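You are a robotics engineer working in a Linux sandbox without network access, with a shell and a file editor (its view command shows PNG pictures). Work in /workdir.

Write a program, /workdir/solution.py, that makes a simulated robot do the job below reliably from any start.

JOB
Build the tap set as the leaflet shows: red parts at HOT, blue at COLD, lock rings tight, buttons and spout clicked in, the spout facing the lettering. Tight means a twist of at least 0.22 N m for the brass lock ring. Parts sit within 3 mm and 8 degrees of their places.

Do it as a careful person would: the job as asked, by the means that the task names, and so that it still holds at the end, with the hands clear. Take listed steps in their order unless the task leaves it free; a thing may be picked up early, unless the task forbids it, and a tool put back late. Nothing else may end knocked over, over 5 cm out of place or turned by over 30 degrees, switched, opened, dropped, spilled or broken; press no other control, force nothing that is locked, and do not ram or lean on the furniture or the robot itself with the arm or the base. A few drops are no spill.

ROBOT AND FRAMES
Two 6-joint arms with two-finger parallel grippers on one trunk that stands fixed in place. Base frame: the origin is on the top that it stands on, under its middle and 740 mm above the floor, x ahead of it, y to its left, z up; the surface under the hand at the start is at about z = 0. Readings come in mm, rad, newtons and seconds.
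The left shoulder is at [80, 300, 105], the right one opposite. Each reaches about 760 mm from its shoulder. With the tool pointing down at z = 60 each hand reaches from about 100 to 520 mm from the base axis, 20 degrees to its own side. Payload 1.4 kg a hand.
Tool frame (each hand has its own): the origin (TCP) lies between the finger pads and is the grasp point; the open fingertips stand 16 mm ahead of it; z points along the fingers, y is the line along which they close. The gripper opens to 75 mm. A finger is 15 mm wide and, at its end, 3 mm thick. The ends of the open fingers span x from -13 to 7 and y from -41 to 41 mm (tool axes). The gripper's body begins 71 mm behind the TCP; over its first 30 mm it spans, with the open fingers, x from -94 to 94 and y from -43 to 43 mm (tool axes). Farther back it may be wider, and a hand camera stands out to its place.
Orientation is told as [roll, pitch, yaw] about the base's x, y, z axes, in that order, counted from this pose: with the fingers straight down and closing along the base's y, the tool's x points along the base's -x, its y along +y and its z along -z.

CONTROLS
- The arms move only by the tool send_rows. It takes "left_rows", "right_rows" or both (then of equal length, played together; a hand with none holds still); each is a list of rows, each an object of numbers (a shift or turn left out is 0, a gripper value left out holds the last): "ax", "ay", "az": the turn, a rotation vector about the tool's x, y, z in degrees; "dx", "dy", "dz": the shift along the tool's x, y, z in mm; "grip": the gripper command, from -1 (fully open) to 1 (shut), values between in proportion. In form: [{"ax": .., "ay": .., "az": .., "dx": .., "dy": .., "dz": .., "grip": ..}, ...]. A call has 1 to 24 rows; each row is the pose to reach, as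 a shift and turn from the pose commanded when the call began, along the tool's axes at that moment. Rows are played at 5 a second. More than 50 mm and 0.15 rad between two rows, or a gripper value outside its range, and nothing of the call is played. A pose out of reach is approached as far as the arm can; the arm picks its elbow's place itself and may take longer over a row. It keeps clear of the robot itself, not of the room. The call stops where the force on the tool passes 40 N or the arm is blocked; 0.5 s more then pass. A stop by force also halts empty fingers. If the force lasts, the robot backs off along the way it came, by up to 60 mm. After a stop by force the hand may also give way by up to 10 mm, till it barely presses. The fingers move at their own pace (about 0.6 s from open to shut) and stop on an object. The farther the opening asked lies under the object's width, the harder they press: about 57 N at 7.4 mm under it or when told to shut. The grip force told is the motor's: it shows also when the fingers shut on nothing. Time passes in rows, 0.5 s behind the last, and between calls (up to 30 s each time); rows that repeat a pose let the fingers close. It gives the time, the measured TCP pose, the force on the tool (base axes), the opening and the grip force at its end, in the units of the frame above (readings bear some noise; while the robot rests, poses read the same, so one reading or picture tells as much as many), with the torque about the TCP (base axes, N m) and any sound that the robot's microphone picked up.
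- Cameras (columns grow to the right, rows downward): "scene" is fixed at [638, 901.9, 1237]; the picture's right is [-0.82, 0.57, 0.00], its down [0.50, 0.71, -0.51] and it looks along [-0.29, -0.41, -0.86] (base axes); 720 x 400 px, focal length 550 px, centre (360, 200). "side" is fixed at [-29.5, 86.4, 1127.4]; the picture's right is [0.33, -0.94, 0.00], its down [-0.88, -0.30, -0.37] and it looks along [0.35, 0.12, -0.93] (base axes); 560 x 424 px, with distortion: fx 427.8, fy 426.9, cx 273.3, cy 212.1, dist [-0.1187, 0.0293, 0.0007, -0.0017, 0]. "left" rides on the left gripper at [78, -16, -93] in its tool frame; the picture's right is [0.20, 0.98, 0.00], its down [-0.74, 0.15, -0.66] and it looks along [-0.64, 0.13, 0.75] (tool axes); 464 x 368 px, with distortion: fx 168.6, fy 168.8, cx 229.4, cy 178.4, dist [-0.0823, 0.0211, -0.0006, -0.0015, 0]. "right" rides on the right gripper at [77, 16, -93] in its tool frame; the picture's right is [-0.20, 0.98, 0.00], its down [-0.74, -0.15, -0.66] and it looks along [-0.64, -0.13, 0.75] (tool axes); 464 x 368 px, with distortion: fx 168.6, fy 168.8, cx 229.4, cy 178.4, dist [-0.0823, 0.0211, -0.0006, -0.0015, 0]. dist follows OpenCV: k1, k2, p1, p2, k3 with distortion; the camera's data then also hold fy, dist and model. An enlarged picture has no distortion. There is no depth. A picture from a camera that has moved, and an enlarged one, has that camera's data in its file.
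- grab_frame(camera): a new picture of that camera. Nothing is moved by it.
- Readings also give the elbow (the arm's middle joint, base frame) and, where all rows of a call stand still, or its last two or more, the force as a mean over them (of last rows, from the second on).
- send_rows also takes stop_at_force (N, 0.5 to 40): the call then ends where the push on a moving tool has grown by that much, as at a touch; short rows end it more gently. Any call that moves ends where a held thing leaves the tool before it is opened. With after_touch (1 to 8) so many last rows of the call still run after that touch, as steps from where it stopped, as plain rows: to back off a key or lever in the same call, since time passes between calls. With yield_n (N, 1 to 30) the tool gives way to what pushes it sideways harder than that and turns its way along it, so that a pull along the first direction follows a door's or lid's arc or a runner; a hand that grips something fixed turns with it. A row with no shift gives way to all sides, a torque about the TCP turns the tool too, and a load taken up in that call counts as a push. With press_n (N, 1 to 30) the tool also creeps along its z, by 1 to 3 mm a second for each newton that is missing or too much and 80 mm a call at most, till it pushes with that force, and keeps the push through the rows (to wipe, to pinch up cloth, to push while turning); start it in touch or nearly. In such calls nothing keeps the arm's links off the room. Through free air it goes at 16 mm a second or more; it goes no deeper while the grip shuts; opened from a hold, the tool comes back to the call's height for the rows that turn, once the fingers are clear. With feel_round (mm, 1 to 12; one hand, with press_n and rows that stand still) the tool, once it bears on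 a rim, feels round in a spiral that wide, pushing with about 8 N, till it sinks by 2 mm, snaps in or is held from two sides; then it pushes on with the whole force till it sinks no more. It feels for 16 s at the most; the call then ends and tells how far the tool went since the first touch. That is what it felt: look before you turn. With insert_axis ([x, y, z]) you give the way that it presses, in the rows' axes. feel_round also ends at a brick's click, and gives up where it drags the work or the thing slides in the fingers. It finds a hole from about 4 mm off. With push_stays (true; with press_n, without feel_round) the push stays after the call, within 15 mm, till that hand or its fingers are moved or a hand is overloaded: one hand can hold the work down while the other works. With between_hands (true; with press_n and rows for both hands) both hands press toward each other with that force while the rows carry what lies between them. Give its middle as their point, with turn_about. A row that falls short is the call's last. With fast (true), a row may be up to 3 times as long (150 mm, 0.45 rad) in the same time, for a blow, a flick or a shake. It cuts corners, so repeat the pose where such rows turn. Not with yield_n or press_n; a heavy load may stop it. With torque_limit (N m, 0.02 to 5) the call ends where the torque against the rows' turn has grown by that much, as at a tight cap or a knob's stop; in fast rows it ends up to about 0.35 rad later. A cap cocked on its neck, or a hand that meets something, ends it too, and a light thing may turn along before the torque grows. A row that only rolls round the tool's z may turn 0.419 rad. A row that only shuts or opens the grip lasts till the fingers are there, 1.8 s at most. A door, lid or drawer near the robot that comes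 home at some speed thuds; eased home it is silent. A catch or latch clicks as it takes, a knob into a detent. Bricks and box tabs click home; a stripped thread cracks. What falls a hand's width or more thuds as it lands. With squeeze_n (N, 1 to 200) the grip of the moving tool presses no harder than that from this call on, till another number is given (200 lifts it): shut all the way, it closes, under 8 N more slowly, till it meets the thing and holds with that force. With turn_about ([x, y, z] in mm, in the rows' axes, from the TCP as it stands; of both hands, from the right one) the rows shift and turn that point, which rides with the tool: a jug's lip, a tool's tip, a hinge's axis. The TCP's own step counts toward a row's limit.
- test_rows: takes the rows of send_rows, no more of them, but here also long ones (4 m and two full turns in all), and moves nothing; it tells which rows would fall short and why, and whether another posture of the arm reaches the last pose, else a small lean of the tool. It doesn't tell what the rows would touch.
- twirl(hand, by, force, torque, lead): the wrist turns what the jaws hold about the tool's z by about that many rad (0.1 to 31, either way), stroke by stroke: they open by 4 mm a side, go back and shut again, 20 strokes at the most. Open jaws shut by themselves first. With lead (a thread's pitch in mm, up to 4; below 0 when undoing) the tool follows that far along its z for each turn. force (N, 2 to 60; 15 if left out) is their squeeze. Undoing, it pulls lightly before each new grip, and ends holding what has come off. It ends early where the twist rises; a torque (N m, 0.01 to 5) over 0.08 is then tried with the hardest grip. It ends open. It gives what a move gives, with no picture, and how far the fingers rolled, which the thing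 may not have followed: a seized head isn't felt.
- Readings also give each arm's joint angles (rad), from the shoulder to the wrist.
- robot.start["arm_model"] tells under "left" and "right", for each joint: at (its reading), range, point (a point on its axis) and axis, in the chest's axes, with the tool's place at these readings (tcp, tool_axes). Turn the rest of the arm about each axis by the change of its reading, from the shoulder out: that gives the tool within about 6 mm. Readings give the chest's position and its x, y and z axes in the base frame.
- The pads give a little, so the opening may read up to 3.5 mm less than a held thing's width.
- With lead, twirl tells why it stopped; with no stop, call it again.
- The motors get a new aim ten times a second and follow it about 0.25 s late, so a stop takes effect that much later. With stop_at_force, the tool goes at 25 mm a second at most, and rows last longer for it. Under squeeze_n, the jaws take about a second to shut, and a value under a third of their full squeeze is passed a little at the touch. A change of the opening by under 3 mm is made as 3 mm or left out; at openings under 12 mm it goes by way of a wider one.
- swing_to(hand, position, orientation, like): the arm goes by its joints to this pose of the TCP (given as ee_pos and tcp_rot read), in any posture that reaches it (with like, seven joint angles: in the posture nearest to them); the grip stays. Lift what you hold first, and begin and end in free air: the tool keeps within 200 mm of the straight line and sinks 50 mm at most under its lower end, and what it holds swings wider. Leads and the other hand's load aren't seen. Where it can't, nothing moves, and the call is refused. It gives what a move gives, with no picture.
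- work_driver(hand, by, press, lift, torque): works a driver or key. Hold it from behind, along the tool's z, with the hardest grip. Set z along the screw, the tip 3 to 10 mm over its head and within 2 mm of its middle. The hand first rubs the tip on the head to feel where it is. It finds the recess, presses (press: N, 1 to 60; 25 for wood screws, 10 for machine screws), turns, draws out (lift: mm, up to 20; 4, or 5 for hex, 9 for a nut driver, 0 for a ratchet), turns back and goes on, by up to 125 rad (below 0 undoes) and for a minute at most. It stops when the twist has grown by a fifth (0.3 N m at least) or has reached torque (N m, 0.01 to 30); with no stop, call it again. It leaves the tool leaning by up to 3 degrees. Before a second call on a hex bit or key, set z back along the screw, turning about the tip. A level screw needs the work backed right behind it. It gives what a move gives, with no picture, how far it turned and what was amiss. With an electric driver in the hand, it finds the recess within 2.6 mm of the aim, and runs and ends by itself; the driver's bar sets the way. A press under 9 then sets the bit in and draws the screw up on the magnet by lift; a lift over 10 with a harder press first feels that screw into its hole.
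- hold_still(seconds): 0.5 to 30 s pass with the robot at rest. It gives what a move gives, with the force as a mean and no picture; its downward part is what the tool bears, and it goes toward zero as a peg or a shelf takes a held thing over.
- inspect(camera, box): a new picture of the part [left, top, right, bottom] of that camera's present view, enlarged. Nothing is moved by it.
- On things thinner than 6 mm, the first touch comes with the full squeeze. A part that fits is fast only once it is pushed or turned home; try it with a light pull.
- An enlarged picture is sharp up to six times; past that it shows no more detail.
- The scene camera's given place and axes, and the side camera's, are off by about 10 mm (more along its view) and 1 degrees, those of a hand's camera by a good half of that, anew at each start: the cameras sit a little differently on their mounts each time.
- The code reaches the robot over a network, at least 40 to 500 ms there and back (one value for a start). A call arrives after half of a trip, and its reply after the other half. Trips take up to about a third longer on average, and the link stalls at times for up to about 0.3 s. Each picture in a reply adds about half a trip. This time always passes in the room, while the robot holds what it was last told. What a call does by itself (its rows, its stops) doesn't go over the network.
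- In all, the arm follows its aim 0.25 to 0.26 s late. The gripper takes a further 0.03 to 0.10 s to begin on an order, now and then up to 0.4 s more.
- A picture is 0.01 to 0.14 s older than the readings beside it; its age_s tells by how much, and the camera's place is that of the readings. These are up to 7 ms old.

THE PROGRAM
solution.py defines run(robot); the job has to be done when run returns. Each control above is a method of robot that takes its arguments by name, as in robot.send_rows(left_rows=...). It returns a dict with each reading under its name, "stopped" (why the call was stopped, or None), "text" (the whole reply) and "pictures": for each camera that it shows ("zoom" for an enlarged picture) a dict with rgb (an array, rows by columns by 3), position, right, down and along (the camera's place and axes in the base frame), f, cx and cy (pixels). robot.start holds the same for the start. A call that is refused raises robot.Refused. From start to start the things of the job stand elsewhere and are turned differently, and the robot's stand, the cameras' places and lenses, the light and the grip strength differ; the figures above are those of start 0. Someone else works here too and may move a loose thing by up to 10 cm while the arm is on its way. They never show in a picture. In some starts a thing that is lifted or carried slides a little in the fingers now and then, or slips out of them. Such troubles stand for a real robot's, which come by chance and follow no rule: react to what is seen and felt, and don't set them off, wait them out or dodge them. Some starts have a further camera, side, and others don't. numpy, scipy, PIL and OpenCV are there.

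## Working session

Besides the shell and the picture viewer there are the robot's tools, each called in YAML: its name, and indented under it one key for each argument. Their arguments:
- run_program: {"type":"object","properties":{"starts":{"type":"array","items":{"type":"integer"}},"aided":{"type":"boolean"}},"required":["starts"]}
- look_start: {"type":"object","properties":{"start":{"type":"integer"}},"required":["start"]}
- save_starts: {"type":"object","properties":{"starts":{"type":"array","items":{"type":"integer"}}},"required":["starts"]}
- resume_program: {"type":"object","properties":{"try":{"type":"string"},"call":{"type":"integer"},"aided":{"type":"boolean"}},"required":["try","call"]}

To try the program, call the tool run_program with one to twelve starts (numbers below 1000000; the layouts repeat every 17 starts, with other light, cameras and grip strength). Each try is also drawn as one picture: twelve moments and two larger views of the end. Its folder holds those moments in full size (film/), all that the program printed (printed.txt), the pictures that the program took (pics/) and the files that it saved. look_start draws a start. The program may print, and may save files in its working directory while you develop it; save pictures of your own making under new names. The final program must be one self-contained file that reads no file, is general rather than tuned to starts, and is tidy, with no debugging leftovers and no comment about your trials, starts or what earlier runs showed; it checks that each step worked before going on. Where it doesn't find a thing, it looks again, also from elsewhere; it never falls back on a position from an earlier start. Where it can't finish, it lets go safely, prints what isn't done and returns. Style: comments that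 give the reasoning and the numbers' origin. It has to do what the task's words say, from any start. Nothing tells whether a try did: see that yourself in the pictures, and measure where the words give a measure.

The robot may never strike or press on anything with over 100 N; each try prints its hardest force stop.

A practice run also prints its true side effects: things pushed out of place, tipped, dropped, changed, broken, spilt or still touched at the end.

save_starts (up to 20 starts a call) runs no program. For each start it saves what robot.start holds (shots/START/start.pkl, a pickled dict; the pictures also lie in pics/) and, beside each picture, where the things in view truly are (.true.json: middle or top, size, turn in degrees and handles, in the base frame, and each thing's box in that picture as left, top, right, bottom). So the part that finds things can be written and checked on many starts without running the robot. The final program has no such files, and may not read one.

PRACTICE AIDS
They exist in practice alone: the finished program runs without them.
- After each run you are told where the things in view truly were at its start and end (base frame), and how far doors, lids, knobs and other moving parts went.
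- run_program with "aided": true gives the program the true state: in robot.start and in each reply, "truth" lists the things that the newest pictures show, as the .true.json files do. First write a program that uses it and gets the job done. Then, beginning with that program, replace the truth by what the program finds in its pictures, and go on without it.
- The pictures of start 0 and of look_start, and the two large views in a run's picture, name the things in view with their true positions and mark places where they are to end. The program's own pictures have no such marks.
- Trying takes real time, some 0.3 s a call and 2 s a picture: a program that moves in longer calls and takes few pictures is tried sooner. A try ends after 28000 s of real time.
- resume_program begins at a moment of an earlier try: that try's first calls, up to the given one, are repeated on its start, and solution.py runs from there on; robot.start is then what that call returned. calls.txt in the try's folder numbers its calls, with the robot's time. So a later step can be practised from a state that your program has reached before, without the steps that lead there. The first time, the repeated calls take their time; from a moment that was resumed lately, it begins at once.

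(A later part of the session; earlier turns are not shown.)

```bash
cd /workdir; cat src/g_bench.py src/i_work.py
```

```text
# ----------------------------------------------------------------------------------------------
# What is known of the table, and the choice of grips
# ----------------------------------------------------------------------------------------------

POLE = lathe([(0, 0), (55, 0), (55, 20), (35, 20), (35, 700), (0, 700)], DARK).moved(shift(x=10))
FOOT = block(-38, 38, -102, 102, 0, 4, DARK) + lathe([(0, 4), (38, 4), (38, 150), (0, 150)], DARK)
HOVER, LIFT = 45.0, 35.0      # mm: where a part is looked at before the grip, and how far it is raised after it


def tightness(arm, tools):
    """The cost of being near the end of the arm's range."""
    room = arm.room(tools)
    return np.where(room > 0.5, np.maximum(15 - room, 0) + 30 * np.maximum(5 - room, 0), np.inf)


def seat_opening(kind):
    """How wide the fingers open to let a part go on its seat. The spout then leans over by some 7 mm."""
    return 55.0 if kind is SPOUT else opening_for(kind.grips.widths.max())


def raised(arm, tools):
    """The poses after lifting: straight up, and also back where the arm is at full stretch."""
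    up = shift(z=LIFT) @ tools
    return np.where((arm.room(up) > 3)[..., None, None], up, up @ shift(z=-30))


def backed(arm, tools, distance):
    """The poses after drawing the open fingers off a part: along themselves, or upward where the arm would
    fold up too far. Either way runs along the pads."""
    ways = np.array([tools[..., 2, :3] * 0 - UP, unit(tools[..., 2, :3] * [1, 0, 1])])
    along, upward = arm.room(tools @ shift(*np.moveaxis(HOVER * ways, -1, 0)))
    way = np.where(((along < 12) & (upward > along + 2))[..., None], ways[1], ways[0])
    return tools @ shift(*np.moveaxis(np.multiply.outer(distance, way), -1, 0))


class Bench:
    def __init__(self, robot):
        self.link = Link(robot)
        self.arms = [Arm(self.link, name) for name in ('left', 'right')]
        self.main = self.deck = None      # the arm nearer to the deck fits all parts; the other passes it the far ones
        self.things, self.hot_side = [], 0
        self.busy = None           # the arm at work and the part that it deals with
        self.failed_grips = []     # (arm, pose of the tool)
        self.lost = []             # things that are no longer where they were, but may still be near there

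    def other(self, arm):
        return self.arms[arm is self.arms[0]]

    def standing(self, without=None):
        """All that stands on the table, as (shape, pose)."""
        loads = [arm.load for arm in self.arms]
        found = [(POLE, np.eye(4))] + [(FOOT, shift(*arm.base[:2])) for arm in self.arms]
        found += [(thing.shape, thing.pose) for thing in self.things if thing is not without and thing not in loads]
        return found + [(DECK, self.deck)] * (self.deck is not None)

    def parked(self, arm):
        """Where an arm waits. The main arm swings outward, so the other can get at parts close to its foot."""
        return arm.around(95, 340, 260, 30) if arm is self.main else arm.around(0, 190, 260, 30)

    def heights(self, arm, without=None):
        """What this arm has to keep clear of; that includes the other arm, parked."""
        other = self.other(arm)
        hand = self.parked(other)
        body = other.limbs(hand) + [(shape, hand) for shape in (fingers(75), BODY, CAMERA, WRIST)]
        return Heights(self.standing(without) + body + [(thing.shape, thing.pose) for thing in self.lost])

    @staticmethod
    def pose_costs(arm, tools, openings, heights, backs=(0,)):
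        """A cost for each pose of the tool, about in degrees of lean, which also has to be free when the fingers
        are drawn off by the given distances. It is infinite where the pose cannot be taken and rises steeply
        before that, so that a plan still works if the part sits a little differently in the fingers."""
        costs = angle(tools[:, :3, 2], -UP) + 0.15 * np.abs(arm.joints(tools)[:, 5])      # little roll of the wrist
        openings = np.broadcast_to(openings, len(tools))
        for back in backs:
            left = np.flatnonzero(np.isfinite(costs))
            poses = backed(arm, tools[left], back) if back else tools[left]
            costs[left] += tightness(arm, poses) / len(backs) + np.where(arm_depths(arm, poses, heights) < 0, 0, np.inf)
            for opening in np.unique(openings[left]):
                picks = np.flatnonzero(np.isfinite(costs[left]) & (openings[left] == opening))
                for part in np.array_split(picks, len(picks) // 1000 + 1):
                    points = carry(poses[part], hand_cloud(opening))
                    depths = [np.max(heights.at(points, margin) - points[..., 2], axis=-1) for margin in (0, 2, 6, 14)]
                    nearness = [60, 8, 3, 1] @ np.clip(np.add(depths, [[0.8], [0.8], [2.5], [0]]), 0, 10)
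                    costs[left[part]] += np.where(depths[0] < 1.5, nearness, np.inf)
        return costs

    def grip_costs(self, arm, kind, poses, numbers, heights):
        """The cost of taking a part that lies in each of these poses by the grip of that number."""
        tools = poses @ kind.grips.before[numbers]
        costs, steep = np.full(len(tools), np.inf), angle(tools[:, :3, 2], -UP) < 61
        tools, numbers = tools[steep], numbers[steep]
        far = np.maximum(norm(tools[:, :2, 3] - arm.base[:2], axis=1) - 520, 0)      # friction spoils fine moves out there
        costs[steep] = (kind.grips.costs[numbers] + 0.4 * far + tightness(arm, raised(arm, tools)) / 3
                        + self.pose_costs(arm, tools, kind.grips.openings[numbers], heights, (0, HOVER / 2, HOVER)))
        return costs

    def best_grips(self, arm, thing, extra=0.0):
        """The numbers of a thing's grips that this arm can make where the thing is now, and their costs, best
        first. They are tried in the order of their own costs (plus the extra ones) till there are enough."""
        grips, heights = thing.kind.grips, self.heights(arm, thing)
        tools, extra = thing.pose @ grips.before, np.broadcast_to(extra, len(grips.costs))
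        least = grips.costs + extra + angle(tools[:, :3, 2], -UP)
        costs = np.full(len(least), np.inf)
        for part in np.array_split(np.argsort(least), len(least) // 2000 + 1):
            if np.sum(costs < least[part[0]] + 25) > 500 and norm(thing.middle[:2] - arm.base[:2]) > 160:
                break
            costs[part] = extra[part] + self.grip_costs(arm, thing.kind, thing.pose, part, heights)
        order = np.flatnonzero(np.isfinite(costs))
        for failed in [tool for owner, tool in self.failed_grips if owner is arm and len(order)]:
            apart = gap(failed, tools[order])
            costs[order] += 80 * np.exp(-(norm(apart[:, :3], axis=1) / 20) ** 2 - (norm(apart[:, 3:], axis=1) / 30) ** 2)
        order = order[np.argsort(costs[order])]
        order = order[self.allowed(arm, tools[order])]
        return order, costs[order]

    @staticmethod
    def allowed(arm, tools):
        """Which of these grips, given best first, the robot allows. It is asked only about those near the arm's
        foot, and each answer is taken for all grips within 7 degrees and 10 mm, till six are allowed."""
        good = norm(tools[:, :2, 3] - arm.base[:2], axis=1) > 230
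        unknown, answers = ~good, []
        while unknown.any() and sum(answers) < 6 and len(answers) < 150:
            tool = tools[unknown.argmax()]
            apart = gap(tool, tools)
            alike = unknown & (norm(apart[:, :3], axis=1) < 10) & (norm(apart[:, 3:], axis=1) < 7)
            answers.append(arm.may_work_at([backed(arm, tool, HOVER), tool, raised(arm, tool)]))
            good[alike], unknown[alike] = answers[-1], False
        return good

    def seat_costs(self, kind, y, grips, heights):
        """For each grip and each turn of the part on its seat, the cost of fitting it. The spout is turned
        home afterwards, which costs the more the farther it has to go."""
        tools = (self.deck @ shift(y=y) @ kind.turns @ grips[:, None]).reshape(-1, 4, 4)
        costs = tightness(self.main, shift(z=kind.over) @ tools) / 2
        left = np.isfinite(costs)
        costs[left] += self.pose_costs(self.main, shift(z=kind.home) @ tools[left], seat_opening(kind), heights, (0, 25))
        return costs.reshape(len(grips), -1) + (kind is SPOUT) * 0.1 * np.abs(heading(kind.turns[:, :, 0]))

    def direct_grip(self, thing, y):
        """The cost and the number of the best grip with which the main arm can both take a part and fit it."""
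        numbers, costs = self.best_grips(self.main, thing)
        heights, best = self.heights(self.main, thing), (np.inf, None)
        for first in range(0, min(len(numbers), 2400), 60):
            if costs[first] > best[0] - 10:
                break
            chosen = numbers[first:first + 60]
            totals = costs[first:first + 60] + 0.7 * self.seat_costs(thing.kind, y, thing.kind.grips.after[chosen], heights).min(axis=1)
            if totals.min() < best[0]:
                best = totals.min(), chosen[totals.argmin()]
        return best

    def fitting_grips(self, thing, y):
        """The numbers of some good grips with which a part could be taken off the table and fitted, and the
        costs of fitting it with them."""
        grips = thing.kind.grips
        steep = np.any([angle((rest @ grips.after)[:, :3, 2], -UP) < 55 for rest in thing.kind.rests[:1 + (thing.kind is SPOUT)]], axis=0)
        numbers = RANDOM.permutation(np.flatnonzero(steep & (grips.costs < 20)))[:800]
        costs = 0.7 * self.seat_costs(thing.kind, y, grips.after[numbers], self.heights(self.main, thing)).min(axis=1)
        best = np.argsort(costs)[:min(150, np.isfinite(costs).sum())]
        return numbers[best], costs[best]

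    def free_places(self, thing, heights, count=8000):
        """Random poses in which a part could rest on the table, clear of other things and of the arms' feet."""
        kind = thing.kind
        places = shift(RANDOM.uniform(130, 600, count), self.main.side * RANDOM.uniform(-250, 650, count))
        poses = places @ turn('z', RANDOM.uniform(0, 360, count)) @ np.array(kind.rests)[RANDOM.integers(len(kind.rests), size=count)]
        outline = carry(poses, cloud(kind.shape, kind.shape.radius / 3))
        spans = [norm(places[:, :2, 3] - arm.base[:2], axis=1) for arm in self.arms]
        return poses[(heights.at(outline, 24).max(axis=-1) == 0) & (np.min(spans, axis=0) > 250)]

    def prospects(self, thing, poses, numbers, costs):
        """What it would still cost to fit a part from each of these poses, going by twelve of its fitting grips.
        Where none of them can be made, at least being upright and near the main arm counts."""
        away = norm(poses[:, :2, 3] - self.main.base[:2], axis=1)
        least = 400 + 3 * angle(poses[:, :3, 2], UP) * (thing.kind is not SPOUT) + 0.5 * np.abs(away - 330)
        heights = self.heights(self.main, thing)
        for picks in RANDOM.integers(len(numbers), size=(12, len(poses))) if len(numbers) else ():
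            least = np.minimum(least, costs[picks] + self.grip_costs(self.main, thing.kind, poses, numbers[picks], heights))
        return least

    def resting_place(self, arm, thing, grips, costs, poses, prospects):
        """The best of these poses for the arm to set a part down in, with one of these grips: the cost of it
        all, the index of the grip and the pose."""
        heights = self.heights(arm, thing)
        places, picks = RANDOM.integers(len(poses), size=30000), RANDOM.integers(len(grips), size=30000)
        tools = poses[places] @ grips[picks]
        totals = costs[picks] + prospects[places] + np.where(tools[:, 2, 2] < -0.45, tightness(arm, shift(z=LIFT) @ tools) / 2, np.inf)
        best = np.argsort(totals + 0.7 * angle(tools[:, :3, 2], -UP))[:3000]
        totals = totals[best] + 0.7 * self.pose_costs(arm, tools[best], opening_for(thing.kind.grips.widths.max()), heights, (0, HOVER))
        return totals.min(), picks[best[totals.argmin()]], poses[places[best[totals.argmin()]]]

    def better_place(self, thing, y):
        """The best way to fit a part by setting it down elsewhere first: the cost of it all, the arm that moves
        it, the number of its grip and the part's new pose."""
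        poses = self.free_places(thing, self.heights(self.main, thing))
        prospects = self.prospects(thing, poses, *self.fitting_grips(thing, y))
        best = np.inf, None, None, None
        for arm in self.arms:
            numbers, costs = (values[:500] for values in self.best_grips(arm, thing))
            if len(numbers):
                total, k, pose = self.resting_place(arm, thing, thing.kind.grips.after[numbers], costs, poses, prospects)
                if total < best[0]:
                    best = total, arm, numbers[k], pose
        return best
# ----------------------------------------------------------------------------------------------
# Taking parts and setting them down
# ----------------------------------------------------------------------------------------------

FULL_GRIP = 200


class Picker(Finder):

    def pinpoint(self, arm, thing, span=14):
        """A thing's pose as this arm's camera sees it from close by. Moves are aimed at this pose, so the
        calibration's remaining errors drop out."""
        view, others = zoom_on(arm, thing.shape, thing.pose, span), self.near(thing.middle, thing)
        about = shift(*thing.middle)
        upright = abs(thing.pose[2, 2]) > 0.99
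        yaws = {0: [0], 90: np.arange(-40, 45, 10)}.get(thing.kind.period if upright else 360, [-8, -4, 0, 4, 8])
        guesses = about @ turn('z', yaws) @ inv(about) @ thing.pose
        tilt = 1.0 if upright and thing.kind is not SPOUT else 3.0
        fit = best_fit(thing.shape, guesses, grid((span, 1), (span, 1), (0, 1)), view, [3, 3, 3, tilt, tilt, 5], others=others)
        if thing.kind is SPOUT and fit.quality < 0.65:      # it may lean at any angle
            second = refit_spout(self.cover(view, thing), Heights(self.standing(thing)), thing.pose, others)
            fit = max(fit, Fit(SPOUT.shape, second.pose, [view], [3] * 6, others=others), key=lambda fit: fit.quality)
        self.note('seen', thing, view, fit)
        if fit.quality < GOOD_FIT:
            raise Trouble('the %s is not where it was' % thing.kind.name)
        return fit.pose

    def look_in_hand(self, arm):
        """Measure how the part sits in the fingers: it may have slid along the pads or turned between them. The
        pads leave it little freedom in the other ways, except that the spout's round tube can roll."""
        thing = arm.load
        if not holds(arm):
            raise Trouble('the %s is not in the fingers' % thing.kind.name)
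        view = zoom_on(arm, thing.shape, arm.pose @ arm.held, 8)
        spread = [4, 1, 4, 6, 8, 6] if thing.kind is SPOUT else [3, 0.7, 3, 1.2, 4, 0.7 if thing.kind in VALVES else 3]
        fit = likeliest_fit(thing.shape, view.hand @ arm.held, view.hand @ shift(z=TIP / 2), np.array(spread), view, self.near(view.hand[:3, 3]))
        self.note('held', thing, view, fit)
        arm.held = inv(view.hand) @ fit.pose

    def go_over(self, arm, thing, number):
        """Bring the open fingers to a grip's doorstep. The grip counts as failed till it is made."""
        tool = thing.pose @ thing.kind.grips.before[number]
        self.busy = arm, thing
        self.failed_grips.append((arm, tool))
        self.log('grip', arm.name, thing.kind.name, thing.middle, 'lean', angle(tool[:3, 2], -UP), 'opening', thing.kind.grips.openings[number])
        arm.set_grip(thing.kind.grips.openings[number])
        self.travel(arm, backed(arm, tool, HOVER))

    def close_on(self, arm, thing, seen, number):
        """From close by, go to a grip on a thing at the pose where it was seen, and shut the fingers."""
        before, after, _, width, _ = (values[number] for values in thing.kind.grips)
        goal = seen @ before
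        arm.settle(backed(arm, goal, HOVER - 10), 1.5, 2)
        arm.reach(goal)
        error = gap(arm.pose, goal)
        if norm(error[:3]) > 4:
            raise Trouble('the fingers met something on their way to the %s' % thing.kind.name)
        arm.held = step(error * [1, 0, 1, 0, 1, 0]) @ inv(after)      # the pads centre the part and set it square
        arm.set_grip(0, squeeze_n=FULL_GRIP)
        if not width - 4 < arm.opening < width + 2.5:      # the pads give by up to 3.5 mm
            raise Trouble('the fingers shut to %.0f mm on the %s' % (arm.opening, thing.kind.name))
        arm.load = thing
        self.failed_grips.pop()

    def take(self, arm, thing, number):
        """Take a part and lift it. False if it turns out to lie so differently that the grip needs thinking over."""
        grip, before = thing.kind.grips.before[number], thing.pose
        self.go_over(arm, thing, number)
        seen = self.pinpoint(arm, thing)
        thing.move_to(seen)
        change = gap(before @ grip, thing.pose @ grip)
        if norm(change[:3]) > 9 or norm(change[3:]) > 7:
            self.failed_grips.pop()
            return False
        self.close_on(arm, thing, seen, number)
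        self.lift(arm)
        self.look_in_hand(arm)
        return True

    def lift(self, arm):
        """Raise the part in the fingers. One that reaches under the deck is first slid out; one on a seat or in
        the block, which no short slide frees, rises straight till it is free."""
        heights, points = self.heights(arm), carry(arm.pose @ arm.held, cloud(arm.load.shape, arm.load.shape.radius / 15))
        buried = -heights.clearance(np.eye(4), points, 2)
        if buried > 12:
            slides = shift(*grid((24, 3), (24, 3), (0, 1)).T) @ shift(z=2)
            free = (heights.clearance(slides, points, 6) > -8) & (heights.clearance(slides @ arm.pose, hand_cloud(round(arm.opening)), 2) > -3)
            free &= arm.room(slides @ arm.pose) > 2
            if free.any():
                arm.glide(line(arm.pose, min(slides[free], key=norm) @ arm.pose, 4.0))
            elif buried > LIFT - 8:
                arm.glide(line(arm.pose, shift(z=buried + 8 - LIFT) @ arm.pose, 7.0))
        arm.glide(line(arm.pose, raised(arm, arm.pose), 7.0))

    def let_go(self, arm, back, opening=0.0):
        """Open the fingers with no strain left in the arm, and draw them back."""
        arm.glide([arm.pose])
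        if arm.load:
            arm.load.pose, arm.load = arm.pose @ arm.held, None
        arm.set_grip(max(opening_for(arm.opening), opening))
        arm.glide(line(arm.pose, backed(arm, arm.pose, back), 9.0))

    def set_down(self, arm, pose):
        """Set the part in the fingers on the table. The table is felt for, since its height is known to 4 mm only."""
        thing = arm.load
        self.travel(arm, shift(z=LIFT) @ pose @ inv(arm.held))
        self.look_in_hand(arm)
        arm.reach(shift(z=8) @ pose @ inv(arm.held), 2.0)
        self.lower(arm, pose, -8.0, 3.0)
        self.let_go(arm, HOVER)
        thing.pose = thing.kind.grounded(thing.pose)

    def lower(self, arm, frame, bottom, stride=6.0):
        """Lower the part in the fingers over the frame, a stride at a time, which presses with some 4 N at
        most. Returns its height over the frame when it has reached the bottom or stopped sinking."""
        height = height_over(frame, arm)
        while height > bottom + 0.7:
            before = height
            arm.glide(shift(z=np.linspace(height, max(height - stride, bottom), 3)[1:]) @ frame @ inv(arm.held), push=[0, 1.5])
            height = height_over(frame, arm)
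            if before - height < 0.8:
                break
        return height

    def put_aside(self, arm):
        """Set the part in the fingers down at a free place, or else back where it was taken."""
        thing, back = arm.load, arm.load.pose
        self.lift(arm)
        self.look_in_hand(arm)
        poses = self.free_places(thing, self.heights(arm))
        cost, _, pose = self.resting_place(arm, thing, inv(arm.held)[None], np.zeros(1), poses, self.prospects(thing, poses, (), ()))
        self.set_down(arm, pose if np.isfinite(cost) else back)

    def fetch(self, kind, y):
        """Get a part of this kind into the main hand with a grip that can fit it. A part that lies too far,
        on its side or hemmed in is first moved, by either hand, to where it lies better."""
        for _ in range(8):
            thing = self.loose(kind, self.deck @ shift(y=y))
            cost, number = self.direct_grip(thing, y)
            # An easy grip costs some 30. A move has its own risks, so it has to save a good deal.
            detour, arm, other_number, pose = self.better_place(thing, y) if cost > 100 else (np.inf,) * 4
            self.log('costs', cost, detour)
            if detour + 50 < cost:
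                self.log('move to', pose[:3, 3], angle(pose[:3, 2], UP))
                if self.take(arm, thing, other_number):
                    self.set_down(arm, pose)
            elif number is None:
                self.busy = self.main, thing
                raise Trouble('neither hand can take the %s where it lies' % kind.name)
            elif self.take(self.main, thing, number):
                return thing
        raise Trouble('no grip on the %s lets it be fitted' % kind.name)


def holds(arm):
    return arm.opening > arm.load.kind.grips.widths.min() - 4


def height_over(frame, arm):
    return (arm.pose @ arm.held)[2, 3] - frame[2, 3]
```

```bash
cd /workdir; cat src/h_find.py
```

```text
# ----------------------------------------------------------------------------------------------
# Finding things
# ----------------------------------------------------------------------------------------------

COUNTS = {BLOCK: 1, SPOUT: 1, RED_VALVE: 1, BLUE_VALVE: 1, RING: 2, BELL: 2, HANDLE: 2, RED_BUTTON: 1, BLUE_BUTTON: 1, COLLAR: 1}


class Finder(Bench):

    def travel(self, arm, goal):
        """Take the hand, with its load, to a pose; the other arm gets out of the way first."""
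        other = self.other(arm)
        if norm(gap(other.pose, self.parked(other))[:3]) > 30:
            self.route(other, self.parked(other))
        self.route(arm, goal)

    def go_to_look(self, arm, goal):
        """Whether the hand has got to a pose for looking. There are always other such poses to try."""
        try:
            self.travel(arm, goal)
        except Trouble as trouble:
            self.log('NO LOOK', trouble)
            return False
        return True

    def route(self, arm, goal):
        points = hand_cloud(round(arm.opening))[::3]
        if arm.load:
            points = np.vstack([points, carry(arm.held, cloud(arm.load.shape, arm.load.shape.radius / 4))])
        arm.sag *= 0.5 ** (norm(gap(arm.pose, goal)[:3]) / 150)      # the sag differs from place to place
        arm.follow(plan_route(arm, goal, self.heights(arm), points), 3)

    # -- the beginning

    def begin(self):
        """Raise the hands, find the deck and the leaflet, and calibrate both arms on the deck."""
        calibration = Calibration(self.arms)
        for arm in self.arms:
            arm.follow(line(arm.pose, shift(z=45) @ arm.pose @ turn('y', -10)), 0)
            for facing, lean in ((0, 30), (-20, 45), (-40, 20)):      # dark things behind the fingers can hide them
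                arm.follow(arm.joint_way(arm.pose, arm.around(facing, 230, 230, lean)), 3)
                if calibration.see_fingers(arm):
                    break
            else:
                raise Trouble('the %s camera does not show its fingers' % arm.name)
        self.find_deck(calibration)
        self.main = min(self.arms, key=lambda arm: norm(arm.base - calibration.deck[:3, 3]))
        main, helper = self.main, self.other(self.main)
        # These poses spread the joints over the range in which the work is done; the hand stays over the deck.
        for x, y, z, lean, spin, aside in ((-70, 0, 170, 25, 0, 0), (-40, -80, 125, 15, 35, 0), (-50, 80, 125, 15, -35, 10),
                                           (-90, 0, 115, 0, 0, -12), (-20, 0, 150, 30, -30, -15), (-20, 60, 140, 25, 40, 15),
                                           (-60, -60, 110, 8, -20, 15), (-10, 0, 110, 15, 0, 0)):
            point = carry(calibration.deck, [x, y, z])
            self.see_deck(calibration, main, tool_at(point, heading(point - main.base) + spin, lean) @ turn('x', aside))
        self.see_leaflet()
        for arm in (main, helper):
            for _ in range(5):
                self.see_deck(calibration, arm, self.new_posture(calibration, arm))
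        self.log('deck', self.deck[:3, 3], heading(self.deck[:3, 0]), *(arm.errors for arm in self.arms))

    def new_posture(self, calibration, arm):
        """A pose that shows the deck well, with the joints as unlike those of the earlier sightings as may be."""
        poses, seen = self.lookouts(arm, carry(self.deck, grid((45, 45), (130, 65), (0, 1)) + 3 * UP))
        earlier = arm.joints(np.array([arm.first] + [read for owner, read, *_ in calibration.sightings if owner is arm]))
        novelty = norm((arm.joints(poses)[:, None] - earlier) * [1.5, 1, 1, 1, 1, 0.4], axis=-1).min(axis=1)
        return poses[np.argmax(novelty * np.minimum(seen.mean(axis=1), 0.6) ** 2)]

    def find_deck(self, calibration):
        for (facing, reach, z, lean), arm in itertools.product(((0, 230, 230, 30), (-25, 230, 230, 30), (0, 180, 180, 12), (-45, 200, 200, 20)), self.arms):
            arm.follow(arm.joint_way(arm.pose, arm.around(facing, reach, z, lean)), 3)
            view = arm.look()
            # Before the calibration, the camera's place is known to some 10 mm and 3 degrees.
            fits = [Fit(DECK, guess, [view], [10, 10, 10, 3, 3, 3], (5, 4, 3, 2, 1, 0.5, 0.3)) for guess in deck_guesses(view)]
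            fits = [fit for fit in fits if fit.quality > 0.6 and fit.pose[0, 0] > 0]      # the lettering is on the near side
            arm.follow(arm.joint_way(arm.pose, self.parked(arm)), 0)
            if fits:
                calibration.add(view, max(fits, key=lambda fit: fit.quality))
                self.deck = calibration.deck
                return
        raise Trouble('the deck is not found')

    def see_deck(self, calibration, arm, pose):
        """Add a sighting of the deck from this pose, each half of it in a picture of its own."""
        if arm.room(pose) < 3 or not self.go_to_look(arm, pose):
            return
        points = cloud(DECK, 10.0)
        halves = [carry(self.deck, points[side * points[:, 1] > -10]) for side in (1, -1)]
        views = [arm.zoom(box_round(arm.lens(), half)) for half in halves if arm.lens().inside(arm.lens().project(half)).any()]
        if views:
            # An arm's first sighting may be off by 4 degrees of its wrist, so it begins with a search.
            guess = self.deck
            if not any(sighting[0] is arm for sighting in calibration.sightings):
                offsets = grid((48, 3), (48, 3), (0, 1)) @ views[0].pose[:3, :3].T
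                guess = shift(*offsets[sum(edge_scores(DECK, guess, offsets, view, 4.0, view.own()) for view in views).argmax()]) @ guess
            fit = Fit(DECK, guess, views, [5, 5, 5, 2, 2, 2], (4, 2, 1, 0.5, 0.3, 0.2))
            self.note('deck', Thing(Kind('deck', DECK, 0), self.deck), views[0], fit)
            if fit.quality > GOOD_FIT:
                calibration.add(views[0], fit)
                self.deck = calibration.deck
                self.hot_side += sum(lettering(view, fit.pose) for view in views)

    def see_leaflet(self):
        arm, covers = self.main, []
        for turned in (20, -20, 0, 40, -40):
            facing = heading(self.deck[:3, 3] - arm.base) * arm.side + turned
            arm.follow(arm.joint_way(arm.pose, arm.around(facing, 250, 220, 25)), 3)
            covers.append(self.cover(arm.look()))
            if len(covers) > 1:
                pose, contrast = find_leaflet(covers, self.deck)
                self.log('leaflet', pose[:3, 3], heading(pose[:3, 0]), contrast)
                if contrast > 0.15:
                    break
        self.things.append(Thing(LEAFLET, pose))

    # -- the search

    def cover(self, view, without=None):
        return Cover(view, self.standing(without) + view.own()[:1] + [limb for arm in self.arms for limb in arm.limbs(arm.pose)])

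    def missing(self):
        return [kind for kind, count in COUNTS.items() if sum(thing.kind is kind for thing in self.things) < count]

    def within_reach(self, points):
        """The part of the table that is searched: round the main arm, and up to the other arm's foot."""
        near = [norm(points[..., :2] - arm.base[:2], axis=-1) < 660 for arm in self.arms]
        return (near[0] | near[1]) & (points[..., 0] > -45) & (points[..., 1] * self.main.side > -345) & (points[..., 1] * self.main.side < 790)

    def search(self, looks, fallen=False, near=None):
        """Look round till nothing is missing, each time from where most is seen of what is least known. A thing
        that was lost is first looked for near its last place; if it has fallen, it may lie any way up, and also
        on the deck or the block."""
        spots = grid((700, 30), (900, 30), (0, 1))
        spots = spots[self.within_reach(spots)]
        spots = np.vstack([spots + 8 * UP, spots + 120 * UP])
        wanted = (spots[:, 2] < 50) * (1.0 if near is None else 0.02 + closeness(spots, near, 90))
        for _ in range(looks):
            if not self.missing():
                break
            choices = [(arm, *self.lookouts(arm, spots)) for arm in self.arms]
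            gains = [seen @ wanted * (1.0 if arm is self.main else 0.7) for arm, _, seen in choices]
            k = int(gains[1].max() > gains[0].max())
            arm, poses, seen = choices[k]
            if self.go_to_look(arm, poses[gains[k].argmax()]):
                wanted *= 1 - 0.8 * seen[gains[k].argmax()]
                for place in self.scan(arm, fallen):
                    wanted += 0.3 * closeness(spots, place, 45)
        self.lost = [thing for thing in self.lost if thing.kind in self.missing()]

    def lookouts(self, arm, spots):
        """Many safe poses for looking, and for each how well it shows each spot, from 0 to 1."""
        heights = self.heights(arm)
        # The helping arm is not swung outward, where the table ends. Unseen things may stand 140 mm high.
        poses = arm.around(*RANDOM.uniform([-70, 130, 150, 5, -110], [110 if arm is self.main else 5, 420, 300, 45, 110], (1000, 5)).T)
        poses = poses[arm.room(poses) > 6]
        hands = carry(poses, hand_cloud(75)[::3])
        poses = poses[np.min(hands[..., 2] - np.maximum(heights.at(hands, 24) + 25, 155), axis=1) > 0]
        cameras = poses @ arm.mount
        x, y, z = np.moveaxis(carry(inv(cameras), spots), -1, 0)
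        far = np.sqrt(x * x + y * y + z * z)
        seen = (np.abs(x) < 1.1 * z) & (y < -0.03 * z) & (y > -0.85 * z)      # the half of the picture that is free of the fingers
        seen = seen * np.clip((620 - far) / 250, 0, 1) * np.clip((cameras[:, 2, 3:] / far - 0.42) / 0.3, 0, 1)
        return poses, seen * heights.shows(cameras[:, :3, 3], spots)

    def scan(self, arm, fallen):
        """Look closely at all that is neither known nor bare in this arm's view. Returns the places of coloured
        patches that remain unexplained."""
        view, riddles = arm.look(), []
        self.note('scan', view, None, None)
        if BLOCK in self.missing():
            self.see_block(arm, view)
        for holder in [thing for thing in self.things if thing.kind is BLOCK]:
            self.see_spout(arm, view, spouts_in(holder.pose), HOLE_FLOOR, 0.4)
        for level in (0.0, DECK_HEIGHT, BLOCK.shape.high[2]) if fallen else (0.0,):
            ground, bare = self.bare(view, level)
            odd = oddities(view, bare) * bare if bare.sum() > 100 else np.zeros(1)
            for _ in range(20):
                strength = cv2.GaussianBlur(odd, (0, 0), 3.0)
                if strength.max() < 0.2 or not self.missing():
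                    break
                at = np.unravel_index(strength.argmax(), strength.shape)
                if self.identify(arm, view, unit(ground[at] - view.eye), level, fallen):
                    odd *= self.bare(view, level)[1]
                elif np.abs(tones(view)[at][0]) > 0.3:
                    riddles.append(ground[at])
                odd *= norm(ground - ground[at], axis=-1) > 28
        return riddles

    def bare(self, view, level):
        """Each pixel's place at this level, and whether nothing but a surface there is expected in it."""
        pixels = np.moveaxis(np.indices(view.size[::-1])[::-1], 0, -1).astype(float)
        ground = view.at_height(pixels, level)
        steep = (norm(ground - view.eye, axis=-1) < 2.3 * (view.eye[2] - level)) & (pixels[..., 1] < view.centre[1] + 25)
        flat = np.abs(Heights(self.standing()).at(ground, 2) - level) < 3
        return ground, steep & flat & self.within_reach(ground) & self.cover(view).shows(ground, pixels)

    def see_block(self, arm, wide):
        places, widths = blobs(wide, coloured(wide, WOOD) & self.bare(wide, 0.0)[1], 20.0)
        if len(widths) and widths.max() > 70:
            place = places[widths.argmax()]
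            view = arm.zoom(box_round(wide, place + grid((115, 115), (115, 115), (0, 1)), 0))
            self.accept(view, [(BLOCK, find_resting(BLOCK, BLOCK.rests[0], view, unit(place - view.eye), 0.0, self.near(place), 42.0))], 0.0)

    def see_spout(self, arm, wide, poses, level, spread=1.0):
        if SPOUT not in self.missing():
            return False
        heights = Heights(self.standing())
        poses, score = find_spout(self.cover(wide), heights, poses, spread)
        self.log('spout score', score)
        if score < 0.4 or not wide.inside(wide.project(carry(poses[0], SPOUT.shape.middle))):
            return False
        view = zoom_on(arm, SPOUT.shape, poses[0], 15)
        return self.accept(view, [(SPOUT, refit_spout(self.cover(view), heights, poses[0], self.near(poses[0, :3, 3])))], level)

    def near(self, place, without=None):
        return [(shape, pose) for shape, pose in self.standing(without) if norm(carry(pose, shape.middle) - place) < shape.radius + 150]

    def identify(self, arm, wide, ray, level, fallen):
        """Find out which of the missing things lies on this ray, if any."""
        place = wide.on_ray(ray, level + 15)
        view, others = arm.zoom(box_round(wide, place + grid((45, 45), (45, 45), (30, 30)), 0)), self.near(place)
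        self.note('seed', view, (ray, level, [k.name for k in self.missing()]), None)
        close = np.zeros(view.size[::-1], np.uint8)
        cv2.circle(close, view.project(place).astype(int), int(42 * view.scale(place)), 1, -1)
        shown = {m for m in (RED, BLUE, BRASS, GOLD, CHROME) if np.sum(coloured(view, m) * close) > 15 * view.scale(place) ** 2}
        kinds = [kind for kind in self.missing() if kind is not SPOUT and shown >= set(kind.shape.materials)]
        fits = [(kind, find_resting(kind, rest, view, ray, level, others)) for kind in kinds for rest in kind.rests[:None if fallen else 1]]
        return self.accept(view, fits, level) or self.see_spout(arm, wide, spouts_on(wide, ray), 0.0)

    def accept(self, view, fits, level):
        """Add the best of these (kind, fit) to the known things, if both its edges and its colours are right.
        It has to fit better if much of it is hidden, or if it is large, as more chance edges lie about it then."""
        for kind, fit in sorted(fits, key=lambda pair: -pair[1].quality):
            share, colours = appearance(view, kind.shape, fit.pose, self.near(fit.pose[:3, 3]) + view.own())
            self.note('try', Thing(kind, fit.pose), view, fit, colours, share)
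            if fit.quality > GOOD_FIT + 0.13 * (kind in (SPOUT, BLOCK) or share < 0.7) and colours > 0.3 and share > 0.4:
                self.things.append(Thing(kind, kind.seen_resting(fit.pose, view.eye, level)))
                self.log('FOUND', kind.name, self.things[-1].middle)
                return True
        return False

    def loose(self, kind, seat):
        """The part of this kind to be fitted next: the one nearest to its seat."""
        for looks, fallen in ((0, False), (8, False), (8, True)):
            self.search(looks, fallen)
            found = [thing for thing in self.things if thing.kind is kind and not thing.fitted]
            if found:
                return min(found, key=lambda thing: norm(thing.middle - seat[:3, 3]))
        raise Trouble('no loose %s is found' % kind.name)

    def note(self, *values): pass

    def log(self, *values): pass


def closeness(spots, place, reach):
    return np.exp(-0.5 * (norm(spots[:, :2] - place[:2], axis=1) / reach) ** 2)


def oddities(view, bare):
    """From 0 to 1, how much each pixel differs from the bare surface round it. Chrome shows by its
    highlights only, and shadows, which are darker but keep their tint, do not count."""
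    levels = tones(view) - np.median(tones(view)[bare], axis=0)
    levels[~bare] = 0
    around = cv2.medianBlur(np.clip(levels[..., 2] * 80 + 128, 0, 255).astype(np.uint8), 51) / 80 - 1.6
    odd = np.maximum(np.hypot(levels[..., 0], 1.5 * levels[..., 1]) - 0.15, levels[..., 2] - around - 0.12)
    return np.clip(odd / 0.2, 0, 1).astype(np.float32)
```

```bash
cd /workdir; cat dev/devlog.py dev/ld.py dev/feas.py dev/full.py; cat tru.py | head -30
```

```text
import sys,pickle,time,traceback,copy; sys.path.insert(0,'/workdir/dev')
import draw
from tap import *
KIND={'red valve':RED_VALVE,'blue valve':BLUE_VALVE,'silver bell cover':BELL,'gold cross handle':HANDLE,'gold spout collar':COLLAR,'brass lock ring':RING,'red button':RED_BUTTON,'blue button':BLUE_BUTTON,'silver spout':SPOUT,'valve block':BLOCK,'tap set leaflet':LEAFLET}
LOG=open('log.txt','w',buffering=1)
def fmt(v): return np.array2string(np.array(v,float),precision=2,suppress_small=True,max_line_width=300) if isinstance(v,np.ndarray) or isinstance(v,list) and v and not isinstance(v[0],str) else '%.2f'%v if isinstance(v,(float,np.floating)) else str(v)
def pack(v): return dict(rgb=v.rgb,f=v.focal[0],fy=v.focal[1],cx=v.centre[0],cy=v.centre[1],dist=v.dist,position=v.pose[:3,3],right=v.pose[:3,0],down=v.pose[:3,1],along=v.pose[:3,2],hand=v.hand,opening=v.opening,arm=v.arm.name)
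class Dev:
    n=0
    def log(s,*v): print('%4.0f'%s.link.readings['clock'],*map(fmt,v),file=LOG)
    def note(s,tag,thing,view,fit,*more):
        if tag=='map': return pickle.dump((s.deck,[(t.kind.name,t.pose) for t in s.things],[a.errors for a in s.arms]),open('found.pkl','wb'))
        Dev.n+=1; D=dict(tag=tag,deck=s.deck,things=[(t.kind.name,t.pose) for t in s.things])
        if fit is None:
            D.update(view=pack(thing),more=view if tag=='seed' else view and view[:1]); s.log('#%d'%Dev.n,tag,thing.arm.name,thing.eye.round(),'cpu %.0f'%time.process_time())
        else:
            ref=view.hand@view.arm.held if tag=='held' else thing.pose
            s.log('#%d'%Dev.n,tag,thing.kind.name,fit.quality,*more,fit.pose[:3,3].round() if tag=='try' else gap(ref,fit.pose),*([(inv(view.hand)@fit.pose)[:3,3]] if tag=='held' else []))
            D.update(view=pack(view),name=thing.kind.name,pose=fit.pose,guess=ref,q=fit.quality,more=more)
            cv2.imwrite(f'{Dev.n:03d}_{tag}.jpg',draw.overlay(view,[(thing.shape,fit.pose)],k=1)[::-1,::-1])
        pickle.dump(D,open(f'{Dev.n:03d}.pkl','wb'))
SEEN={}; ARMS=[]
_init=Arm.__init__
def init(self,*a): _init(self,*a); ARMS.append(self)
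Arm.__init__=init
_call=Link.call
def call(self,control,**kw):
    r=_call(self,control,**kw)
    for t in (r.get('truth') or []):
        L=SEEN.setdefault(t['name'],[]); c=np.array(t['centre']); two=t['name'] in ('silver bell cover','gold cross handle','brass lock ring')
        o=min(L,key=lambda o:norm(o[0]-c),default=None)
        if o is None or two and norm(o[0]-c)>30: L.append([c,t['yaw'],t['tilt'],self.readings['clock']]); continue
        if (norm(o[0]-c)>1.8 or abs(t['tilt']-o[2])>3) and not any(a.load and KIND[t['name']] is a.load.kind for a in ARMS) and c[2]<58+80*('leaflet' in t['name'] or 'spout' in t['name']):
            print('%4.0f'%self.readings['clock'],'MOVED',t['name'],o[0],'->',c,'yaw',o[1],t['yaw'],'tilt',t['tilt'],'since %.0f'%o[3],file=LOG)
        o[:]=c,t['yaw'],t['tilt'],self.readings['clock']
    if control not in ('inspect','grab_frame'):
        odd={k:v for k,v in r.items() if (not k.startswith(('left','right','chest','clock','text','pictures','truth','stopped in')) or 'reach' in k) and v is not None}
        if odd: print('%4.0f'%r.get('clock',0),'>>',control,str(odd)[:400],file=LOG)
    return r
Link.call=call
MOV=open('moves.txt','w',buffering=1)
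_play=Arm.play
def play(self,goals,rest=0,**o):
    want=goals[-1]
    try: _play(self,goals,rest,**o)
    finally:
        R=self.link.readings
        print('%4.0f'%R['clock'],self.name[0],sys._getframe(2).f_code.co_name,sys._getframe(3).f_code.co_name,len(goals),'at',fmt(self.pose[:3,3].round(1)),'q',fmt(self.joints(self.read).round()),'cmd-read',fmt(self.joints(want)-self.joints(self.read)),'F',fmt(R[self.name+'_ft_force']),file=MOV)
Arm.play=play
def guarded(f):
    def g(robot):
        try: f(robot)
        except BaseException: traceback.print_exc(file=LOG); print('CRASH')
    return g

class Proxy:
    def __init__(s,robot,n): s.r=robot; s.start=pickle.load(open(f'/workdir/shots/{n}/start.pkl','rb'))
    def __getattr__(s,k): return getattr(s.r,k)
BY={k.name:k for k in KIND.values()}
def resumed(J,robot,run,number,held=None):
    """A job object as it stood at picture 'number' of an earlier run (held: number of the last 'held' picture)."""
    j=J(Proxy(robot,int(run.split('start')[1])))
    D=pickle.load(open(f'/workdir/runs/{run}/{number:03d}.pkl','rb')); F=pickle.load(open(f'/workdir/runs/{run}/found.pkl','rb'))
    j.link.readings.update(robot.start); j.deck=D['deck']; j.main=j.arms[int(j.deck[1,3]<0)]; j.hot_side=1
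    for a,e in zip(j.arms,F[2]): a.set_errors(e); a.anchor()
    j.things=[Thing(BY[n],p) for n,p in D['things']]
    for t in j.things:
        g=gap(j.deck,t.pose); t.fitted=abs(g[0])<0.01 and min(abs(g[1]-y) for y in (-100,0,100))<0.01 and t.kind is not SPOUT
    if held:
        H=pickle.load(open(f'/workdir/runs/{run}/{held:03d}.pkl','rb')); a=j.arms[H['view']['arm']=='right']
        a.load=[t for t in j.things if t.kind.name==H['name'] and not t.fitted][0]; a.held=inv(H['view']['hand'])@H['pose']
    return j
def tr(j,name='silver spout'):
    r=j.link.call('grab_frame',camera='scene')
    return [(t['centre'],t['yaw'],t['tilt']) for t in r['truth'] if t['name']==name]
import sys,pickle,glob; sys.path.insert(0,'/workdir/dev'); sys.path.insert(0,'/workdir')
from draw import *
def load(f):
    tag,name,pose,q,rgb,focal,centre,cam,hand,op=pickle.load(open(f,'rb'))
    v=View(dict(rgb=rgb,f=focal[0],fy=focal[1],cx=centre[0],cy=centre[1],position=cam[:3,3],right=cam[:3,0],down=cam[:3,1],along=cam[:3,2])); v.hand,v.opening=hand,op
    return tag,name,pose,q,v
K={k.name:k for k in (RED_VALVE,BLUE_VALVE,RING,BELL,HANDLE,RED_BUTTON,BLUE_BUTTON,COLLAR,SPOUT,BLOCK)}
K['leaflet']=LEAFLET
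def load2(f):
    D=pickle.load(open(f,'rb')); v=View(D['view']); v.hand,v.opening=D['view']['hand'],D['view']['opening']
    D['standing']=[(POLE,np.eye(4)),(FOOT,shift(60,300)),(FOOT,shift(60,-300))]+[(K[n].shape,p) for n,p in D['things']]+[(DECK,D['deck'])]
    return D,v
class R0:
    def __init__(s,n): s.start=pickle.load(open(f'/workdir/shots/{n%17}/start.pkl','rb'))
def job(run,number):
    j=Fitter(R0(int(run.split('start')[1]))); D,v=load2(f'/workdir/runs/{run}/{number:03d}.pkl'); F=pickle.load(open(f'/workdir/runs/{run}/found.pkl','rb'))
    j.deck=D['deck']; j.main=j.arms[int(j.deck[1,3]<0)]
    for a,e in zip(j.arms,F[2]): a.set_errors(e)
    j.things=[Thing(K[n],p) for n,p in D['things']]
    for t in j.things:
        g=gap(j.deck,t.pose); t.fitted=abs(g[0])<0.01 and min(abs(g[1]-y) for y in (-100,0,100))<0.01
    return j,D,v
Arm.allows=lambda *a:True
Arm.may_work_at=lambda *a:True
import sys,pickle,glob,time; sys.path.insert(0,'/workdir/dev'); sys.path.insert(0,'/workdir')
from ld import *
from tru import truth
N={'red valve':RED_VALVE,'blue valve':BLUE_VALVE,'silver bell cover':BELL,'gold cross handle':HANDLE,'gold spout collar':COLLAR,'brass lock ring':RING,'red button':RED_BUTTON,'blue button':BLUE_BUTTON,'silver spout':SPOUT,'valve block':BLOCK,'tap set leaflet':LEAFLET}
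class R:
    def __init__(s,n): s.start=pickle.load(open(f'/workdir/shots/{n}/start.pkl','rb'))
def layout(n,noise=0,seed=0):
    fs=[f for f in sorted(glob.glob('/workdir/runs/*/found.pkl')) if int(f.split('start')[-1].split('/')[0])%17==n]
    if not fs: return None
    deck,F=pickle.load(open(fs[-1],'rb'))[:2]
    j=Fitter(R(n)); j.deck=deck; j.main=j.arms[int(deck[1,3]<0)]
    r=np.random.default_rng(seed)
    for t in truth(n):
        k=N[t['name']]
        if k in (SPOUT,LEAFLET,BLOCK):
            p=[p for m,p in F if m==k.name]
            if not p: print('no',k.name); continue
            p=p[0]; p=shift(*(t['centre']-carry(p,k.shape.middle))*[1,1,k is SPOUT])@p if k is not LEAFLET else p
        else: p=shift(*t['centre'][:2])@turn('z',t['yaw'])
        j.things.append(Thing(k,shift(*r.normal(size=2)*noise)@p))
    return j
STEPS=[(RED_VALVE,100),(BLUE_VALVE,-100)]+[(k,y) for k in (RING,BELL,HANDLE) for y in (100,-100)]+[(RED_BUTTON,100),(BLUE_BUTTON,-100),(COLLAR,0),(SPOUT,0)]
if __name__=='__main__':
  for n in map(int,sys.argv[2:]):
    j=layout(n%17,float(sys.argv[1]),n)
    if j is None: continue
    out=[]; t0=time.time()
    for k,y in STEPS:
        c=[t for t in j.things if t.kind is k and not t.fitted]
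        if not c: continue
        t=min(c,key=lambda t:norm(t.middle-(j.deck@shift(y=y))[:3,3])); txt=k.name[:6]+':'
        for it in range(5):
            cost,g=j.direct_grip(t,y)
            det,arm,g2,p=j.better_place(t,y) if cost>100 else (np.inf,)*4
            if det+30<cost: txt+=' %s%.0f/%.0f>'%('m' if arm is j.main else 'h',det,cost); t.pose=p
            elif g is None: txt+=' STUCK%s'%t.middle.round(); break
            else: txt+=' %.0f'%cost; break
        t.pose,t.fitted=j.deck@shift(y=y,z=k.home if k is not RING else 4.5),True; out.append(txt)
    print(n,j.deck[:2,3].round(),'|'.join(out),'%.0fs'%(time.time()-t0),flush=True)
import sys; sys.path.insert(0,'/workdir/dev')
from devlog import *
import tap
class J(Dev,Fitter): pass
tap.Fitter=J
@guarded
def run(robot):
    tap.run(robot); print('END',time.process_time(),file=LOG)
import json,glob,pickle
def truth(s):
    out=[]
    for c in ['scene','side','left','right']:
        try: t=json.load(open(f'/workdir/shots/{s}/pics/000_{c}.true.json'))['things']
        except FileNotFoundError: continue
        for x in t:
            if not any(y['name']==x['name'] and y['centre']==x['centre'] for y in out): out.append(x)
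    return sorted(out,key=lambda x:x['name'])
```

```bash
cd /workdir; grep -n -E "STEP|TROUBLE|costs|grip |move to|MOVED|NO LOOK|>> " runs/036_start15/log.txt | cut -c1-200 | head -60
```

```text
157: 287 STEP red valve 100.00
158: 287 costs inf 45.79
159: 287 move to [230.82 110.86   0.  ] 0.00
160: 287 grip left red valve [215.13 205.69  38.08] lean 0.59 opening 23
164: 330 costs 24.38 inf
165: 330 grip right red valve [231.52 110.03  38.03] lean 7.44 opening 23
174: 381 STEP blue valve -100.00
175: 381 costs 47.61 inf
176: 381 grip right blue valve [   6.12 -122.81   38.09] lean 15.61 opening 23
178: 397 MOVED blue valve [   9. -122.   38.] -> [   7. -123.   38.] yaw 21.0 21.0 tilt 0 since 396
186: 428 STEP lock ring 100.00
187: 428 costs 81.59 inf
188: 428 grip right lock ring [158.64 180.55   8.49] lean 1.59 opening 52.00
190: 444 >> send_rows {'right hand out of reach, approached as far as the arm can': 'row 3 (row 3: the arm would meet the other arm; short by 11.0 mm and 0.0 rad)'}
191: 444 TROUBLE the right arm cannot get there
192: 449 >> send_rows {'right hand out of reach, approached as far as the arm can': 'row 5 (row 5: the arm would meet the other arm; short by 6.0 mm and 0.017 rad)'}
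193: 452 >> send_rows {'right hand out of reach, approached as far as the arm can': 'row 1 (row 1: the arm would meet the other arm; short by 34.0 mm and 0.052 rad)'}
194: 452 NO LOOK the right arm cannot get there
199: 457 STEP lock ring 100.00
200: 457 costs 87.98 inf
201: 457 grip right lock ring [160.36 180.44   8.48] lean 31.22 opening 52.00
207: 505 TROUBLE there is no room to turn the lock ring
210: 513 STEP lock ring 100.00
211: 513 TROUBLE there is no room to turn the lock ring
214: 522 STEP lock ring 100.00
215: 522 TROUBLE there is no room to turn the lock ring
218: 532 STEP lock ring 100.00
219: 532 TROUBLE there is no room to turn the lock ring
222: 541 STEP lock ring 100.00
223: 541 TROUBLE there is no room to turn the lock ring
226: 550 STEP lock ring 100.00
227: 550 TROUBLE there is no room to turn the lock ring
230: 559 STEP lock ring 100.00
231: 559 TROUBLE there is no room to turn the lock ring
```

```bash
cd /workdir; ls runs/036_start15/ | tail -30; ls runs/036_start15/film; sed -n 186,215p runs/036_start15/log.txt | cut -c1-200; grep -n -E "^ *(4[2-5][0-9]) " runs/036_start15/moves.txt | cut -c1-200
```

```text
127_on.jpg
128.pkl
128_seat.jpg
129.pkl
129_on.jpg
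130.pkl
130_seat.jpg
131.pkl
131_on.jpg
132.pkl
132_seat.jpg
133.pkl
133_on.jpg
134.pkl
134_seat.jpg
135.pkl
135_on.jpg
136.pkl
136_seat.jpg
137.pkl
137_on.jpg
calls.txt
film
film.png
found.pkl
log.txt
moves.txt
pics
printed.txt
solution.py
00_0s.png
01_26s.png
02_49s.png
03_79s.png
04_113s.png
05_150s.png
06_192s.png
07_242s.png
08_304s.png
09_381s.png
10_471s.png
11_574s.png
 428 STEP lock ring 100.00
 428 costs 81.59 inf
 428 grip right lock ring [158.64 180.55   8.49] lean 1.59 opening 52.00
 438 #118 seen lock ring 0.71 [ 1.06 -0.81 -3.85 -0.91  0.37 -1.51]
 444 >> send_rows {'right hand out of reach, approached as far as the arm can': 'row 3 (row 3: the arm would meet the other arm; short by 11.0 mm and 0.0 rad)'}
 444 TROUBLE the right arm cannot get there
 449 >> send_rows {'right hand out of reach, approached as far as the arm can': 'row 5 (row 5: the arm would meet the other arm; short by 6.0 mm and 0.017 rad)'}
 452 >> send_rows {'right hand out of reach, approached as far as the arm can': 'row 1 (row 1: the arm would meet the other arm; short by 34.0 mm and 0.052 rad)'}
 452 NO LOOK the right arm cannot get there
 457 #119 scan right [181. -62. 235.] cpu 91
 457 #120 seed right [181. -62. 235.] cpu 91
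 457 #121 try lock ring 0.66 0.98 1.00 [160. 184.  -3.]
 457 FOUND lock ring [160.36 180.44   8.48]
 457 STEP lock ring 100.00
 457 costs 87.98 inf
 457 grip right lock ring [160.36 180.44   8.48] lean 31.22 opening 52.00
 464 #122 seen lock ring 0.72 [-3.06  0.59 -3.21 -0.78 -0.24 -1.71]
 477 #123 held lock ring 0.77 [ 0.13  0.18  0.84 -0.25  0.    0.69] [ 4.18 -0.1  19.13]
 487 #124 held lock ring 0.74 [-0.06 -0.11  0.03 -0.05  0.03  0.17] [ 4.26 -0.07 19.04]
 487 #125 seat seat 0.71 [-0.54 -0.24  0.13 -0.    0.17 -0.11]
 501 low [-1.14  0.44  7.82 -0.04  0.17  0.16]
 505 TROUBLE there is no room to turn the lock ring
 513 #126 seat seat 0.72 [ 0.45 -0.71  0.02  0.06  0.09 -0.17]
 513 #127 on lock ring 0.62 [-0.03  0.53  4.05  0.23  0.19  0.6 ]
 513 STEP lock ring 100.00
 513 TROUBLE there is no room to turn the lock ring
 522 #128 seat seat 0.68 [-1.05 -0.09  0.27  0.29  0.2  -0.09]
 522 #129 on lock ring 0.65 [ 0.29  0.89  3.73  0.23  0.16 -2.78]
 522 STEP lock ring 100.00
 522 TROUBLE there is no room to turn the lock ring
110: 420 r glide lower 3 at [ 238.  -295.8  116.2] q [ 29. -17. 110.  90.  13. -61.] cmd-read [ 0.03  0.19  0.13 -0.13 -0.19  0.1 ] F [ 0.1 -0.5  1.1]
111: 422 r glide lower 3 at [ 238.  -295.2  109.1] q [ 29. -16. 111.  89.  13. -61.] cmd-read [-0.05 -0.22  0.24 -0.18 -0.12 -0.06] F [ 1.1 -0.2  0.3]
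112: 423 r glide lower 3 at [ 238.3 -295.3  106.7] q [ 29. -16. 112.  88.  13. -61.] cmd-read [-0.16 -0.03  0.65 -0.63 -0.28 -0.01] F [1.4 0.6 4. ]
113: 424 r glide lower 3 at [ 238.2 -295.5  106.7] q [ 29. -16. 112.  88.  13. -61.] cmd-read [-0.12 -0.05  0.56 -0.58 -0.28  0.03] F [1.  0.9 3.1]
114: 425 r glide let_go 2 at [ 237.6 -295.9  107.1] q [ 29. -16. 112.  88.  14. -61.] cmd-read [ 0.01 -0.38 -0.1   0.01  0.25 -0.16] F [ 0.2  0.9 -1.4]
115: 428 r glide let_go 4 at [ 238.5 -290.5  132.5] q [ 30. -16. 106.  94.  14. -59.] cmd-read [ 0.46 -0.03 -0.21  0.31 -0.02  0.54] F [-1.4 -2.6 -1.3]
116: 438 r play aim 2 at [158.4 180.   65. ] q [ 85.  50.  30.  94.  -1. -97.] cmd-read [-0.21  0.14  0.69 -0.55 -0.11 -0.05] F [-0.7 -3.3 -0.5]
117: 438 r follow route 23 at [158.4 180.   65. ] q [ 85.  50.  30.  94.  -1. -97.] cmd-read [-0.21  0.14  0.69 -0.55 -0.11 -0.05] F [-0.7 -3.3 -0.5]
118: 441 r settle close_on 8 at [160.1 178.5  46.4] q [ 84.  52.  30.  93.  -1. -96.] cmd-read [-0.09 -0.07  0.01 -0.38 -0.04  0.16] F [-1.3 -2.2 -0.5]
119: 443 r settle close_on 8 at [160.9 180.3  44.4] q [ 84.  52.  31.  93.  -1. -96.] cmd-read [-0.02 -0.22 -0.17  0.09  0.06  0.13] F [0.2 1.6 0.1]
120: 444 r glide reach 6 at [159.3 180.7  35.8] q [ 84.  52.  34.  90.  -1. -96.] cmd-read [-0.04 -0.05  5.64 -5.62  0.16  0.29] F [ 0.9 10.2  1.5]
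121: 446 r glide let_go 2 at [159.9 180.5  34.9] q [ 84.  52.  33.  90.  -1. -96.] cmd-read [-0.03 -0.15 -0.1  -0.03  0.03  0.12] F [-0.1  5.8  0.5]
122: 449 r glide let_go 6 at [161.3 183.8  76.6] q [ 84.  54.  21. 100.  -1. -96.] cmd-read [-0.09  2.16 -3.74  1.58  0.07  0.03] F [  0.  -10.8  -3.5]
123: 452 r follow route 15 at [161.7 184.2  77.1] q [ 84.  54.  20. 100.  -1. -96.] cmd-read [ -8.13 -45.86  38.57  -8.52   3.96  63.28] F [-0.7 -6.3 -1.6]
124: 457 r follow route 15 at [194.4  31.3 177.3] q [ 75.   6.  72.  76.   3. -27.] cmd-read [-0.32  0.29 -0.96  0.35 -0.67 -0.05] F [-0.9 -3.  -2.6]
```

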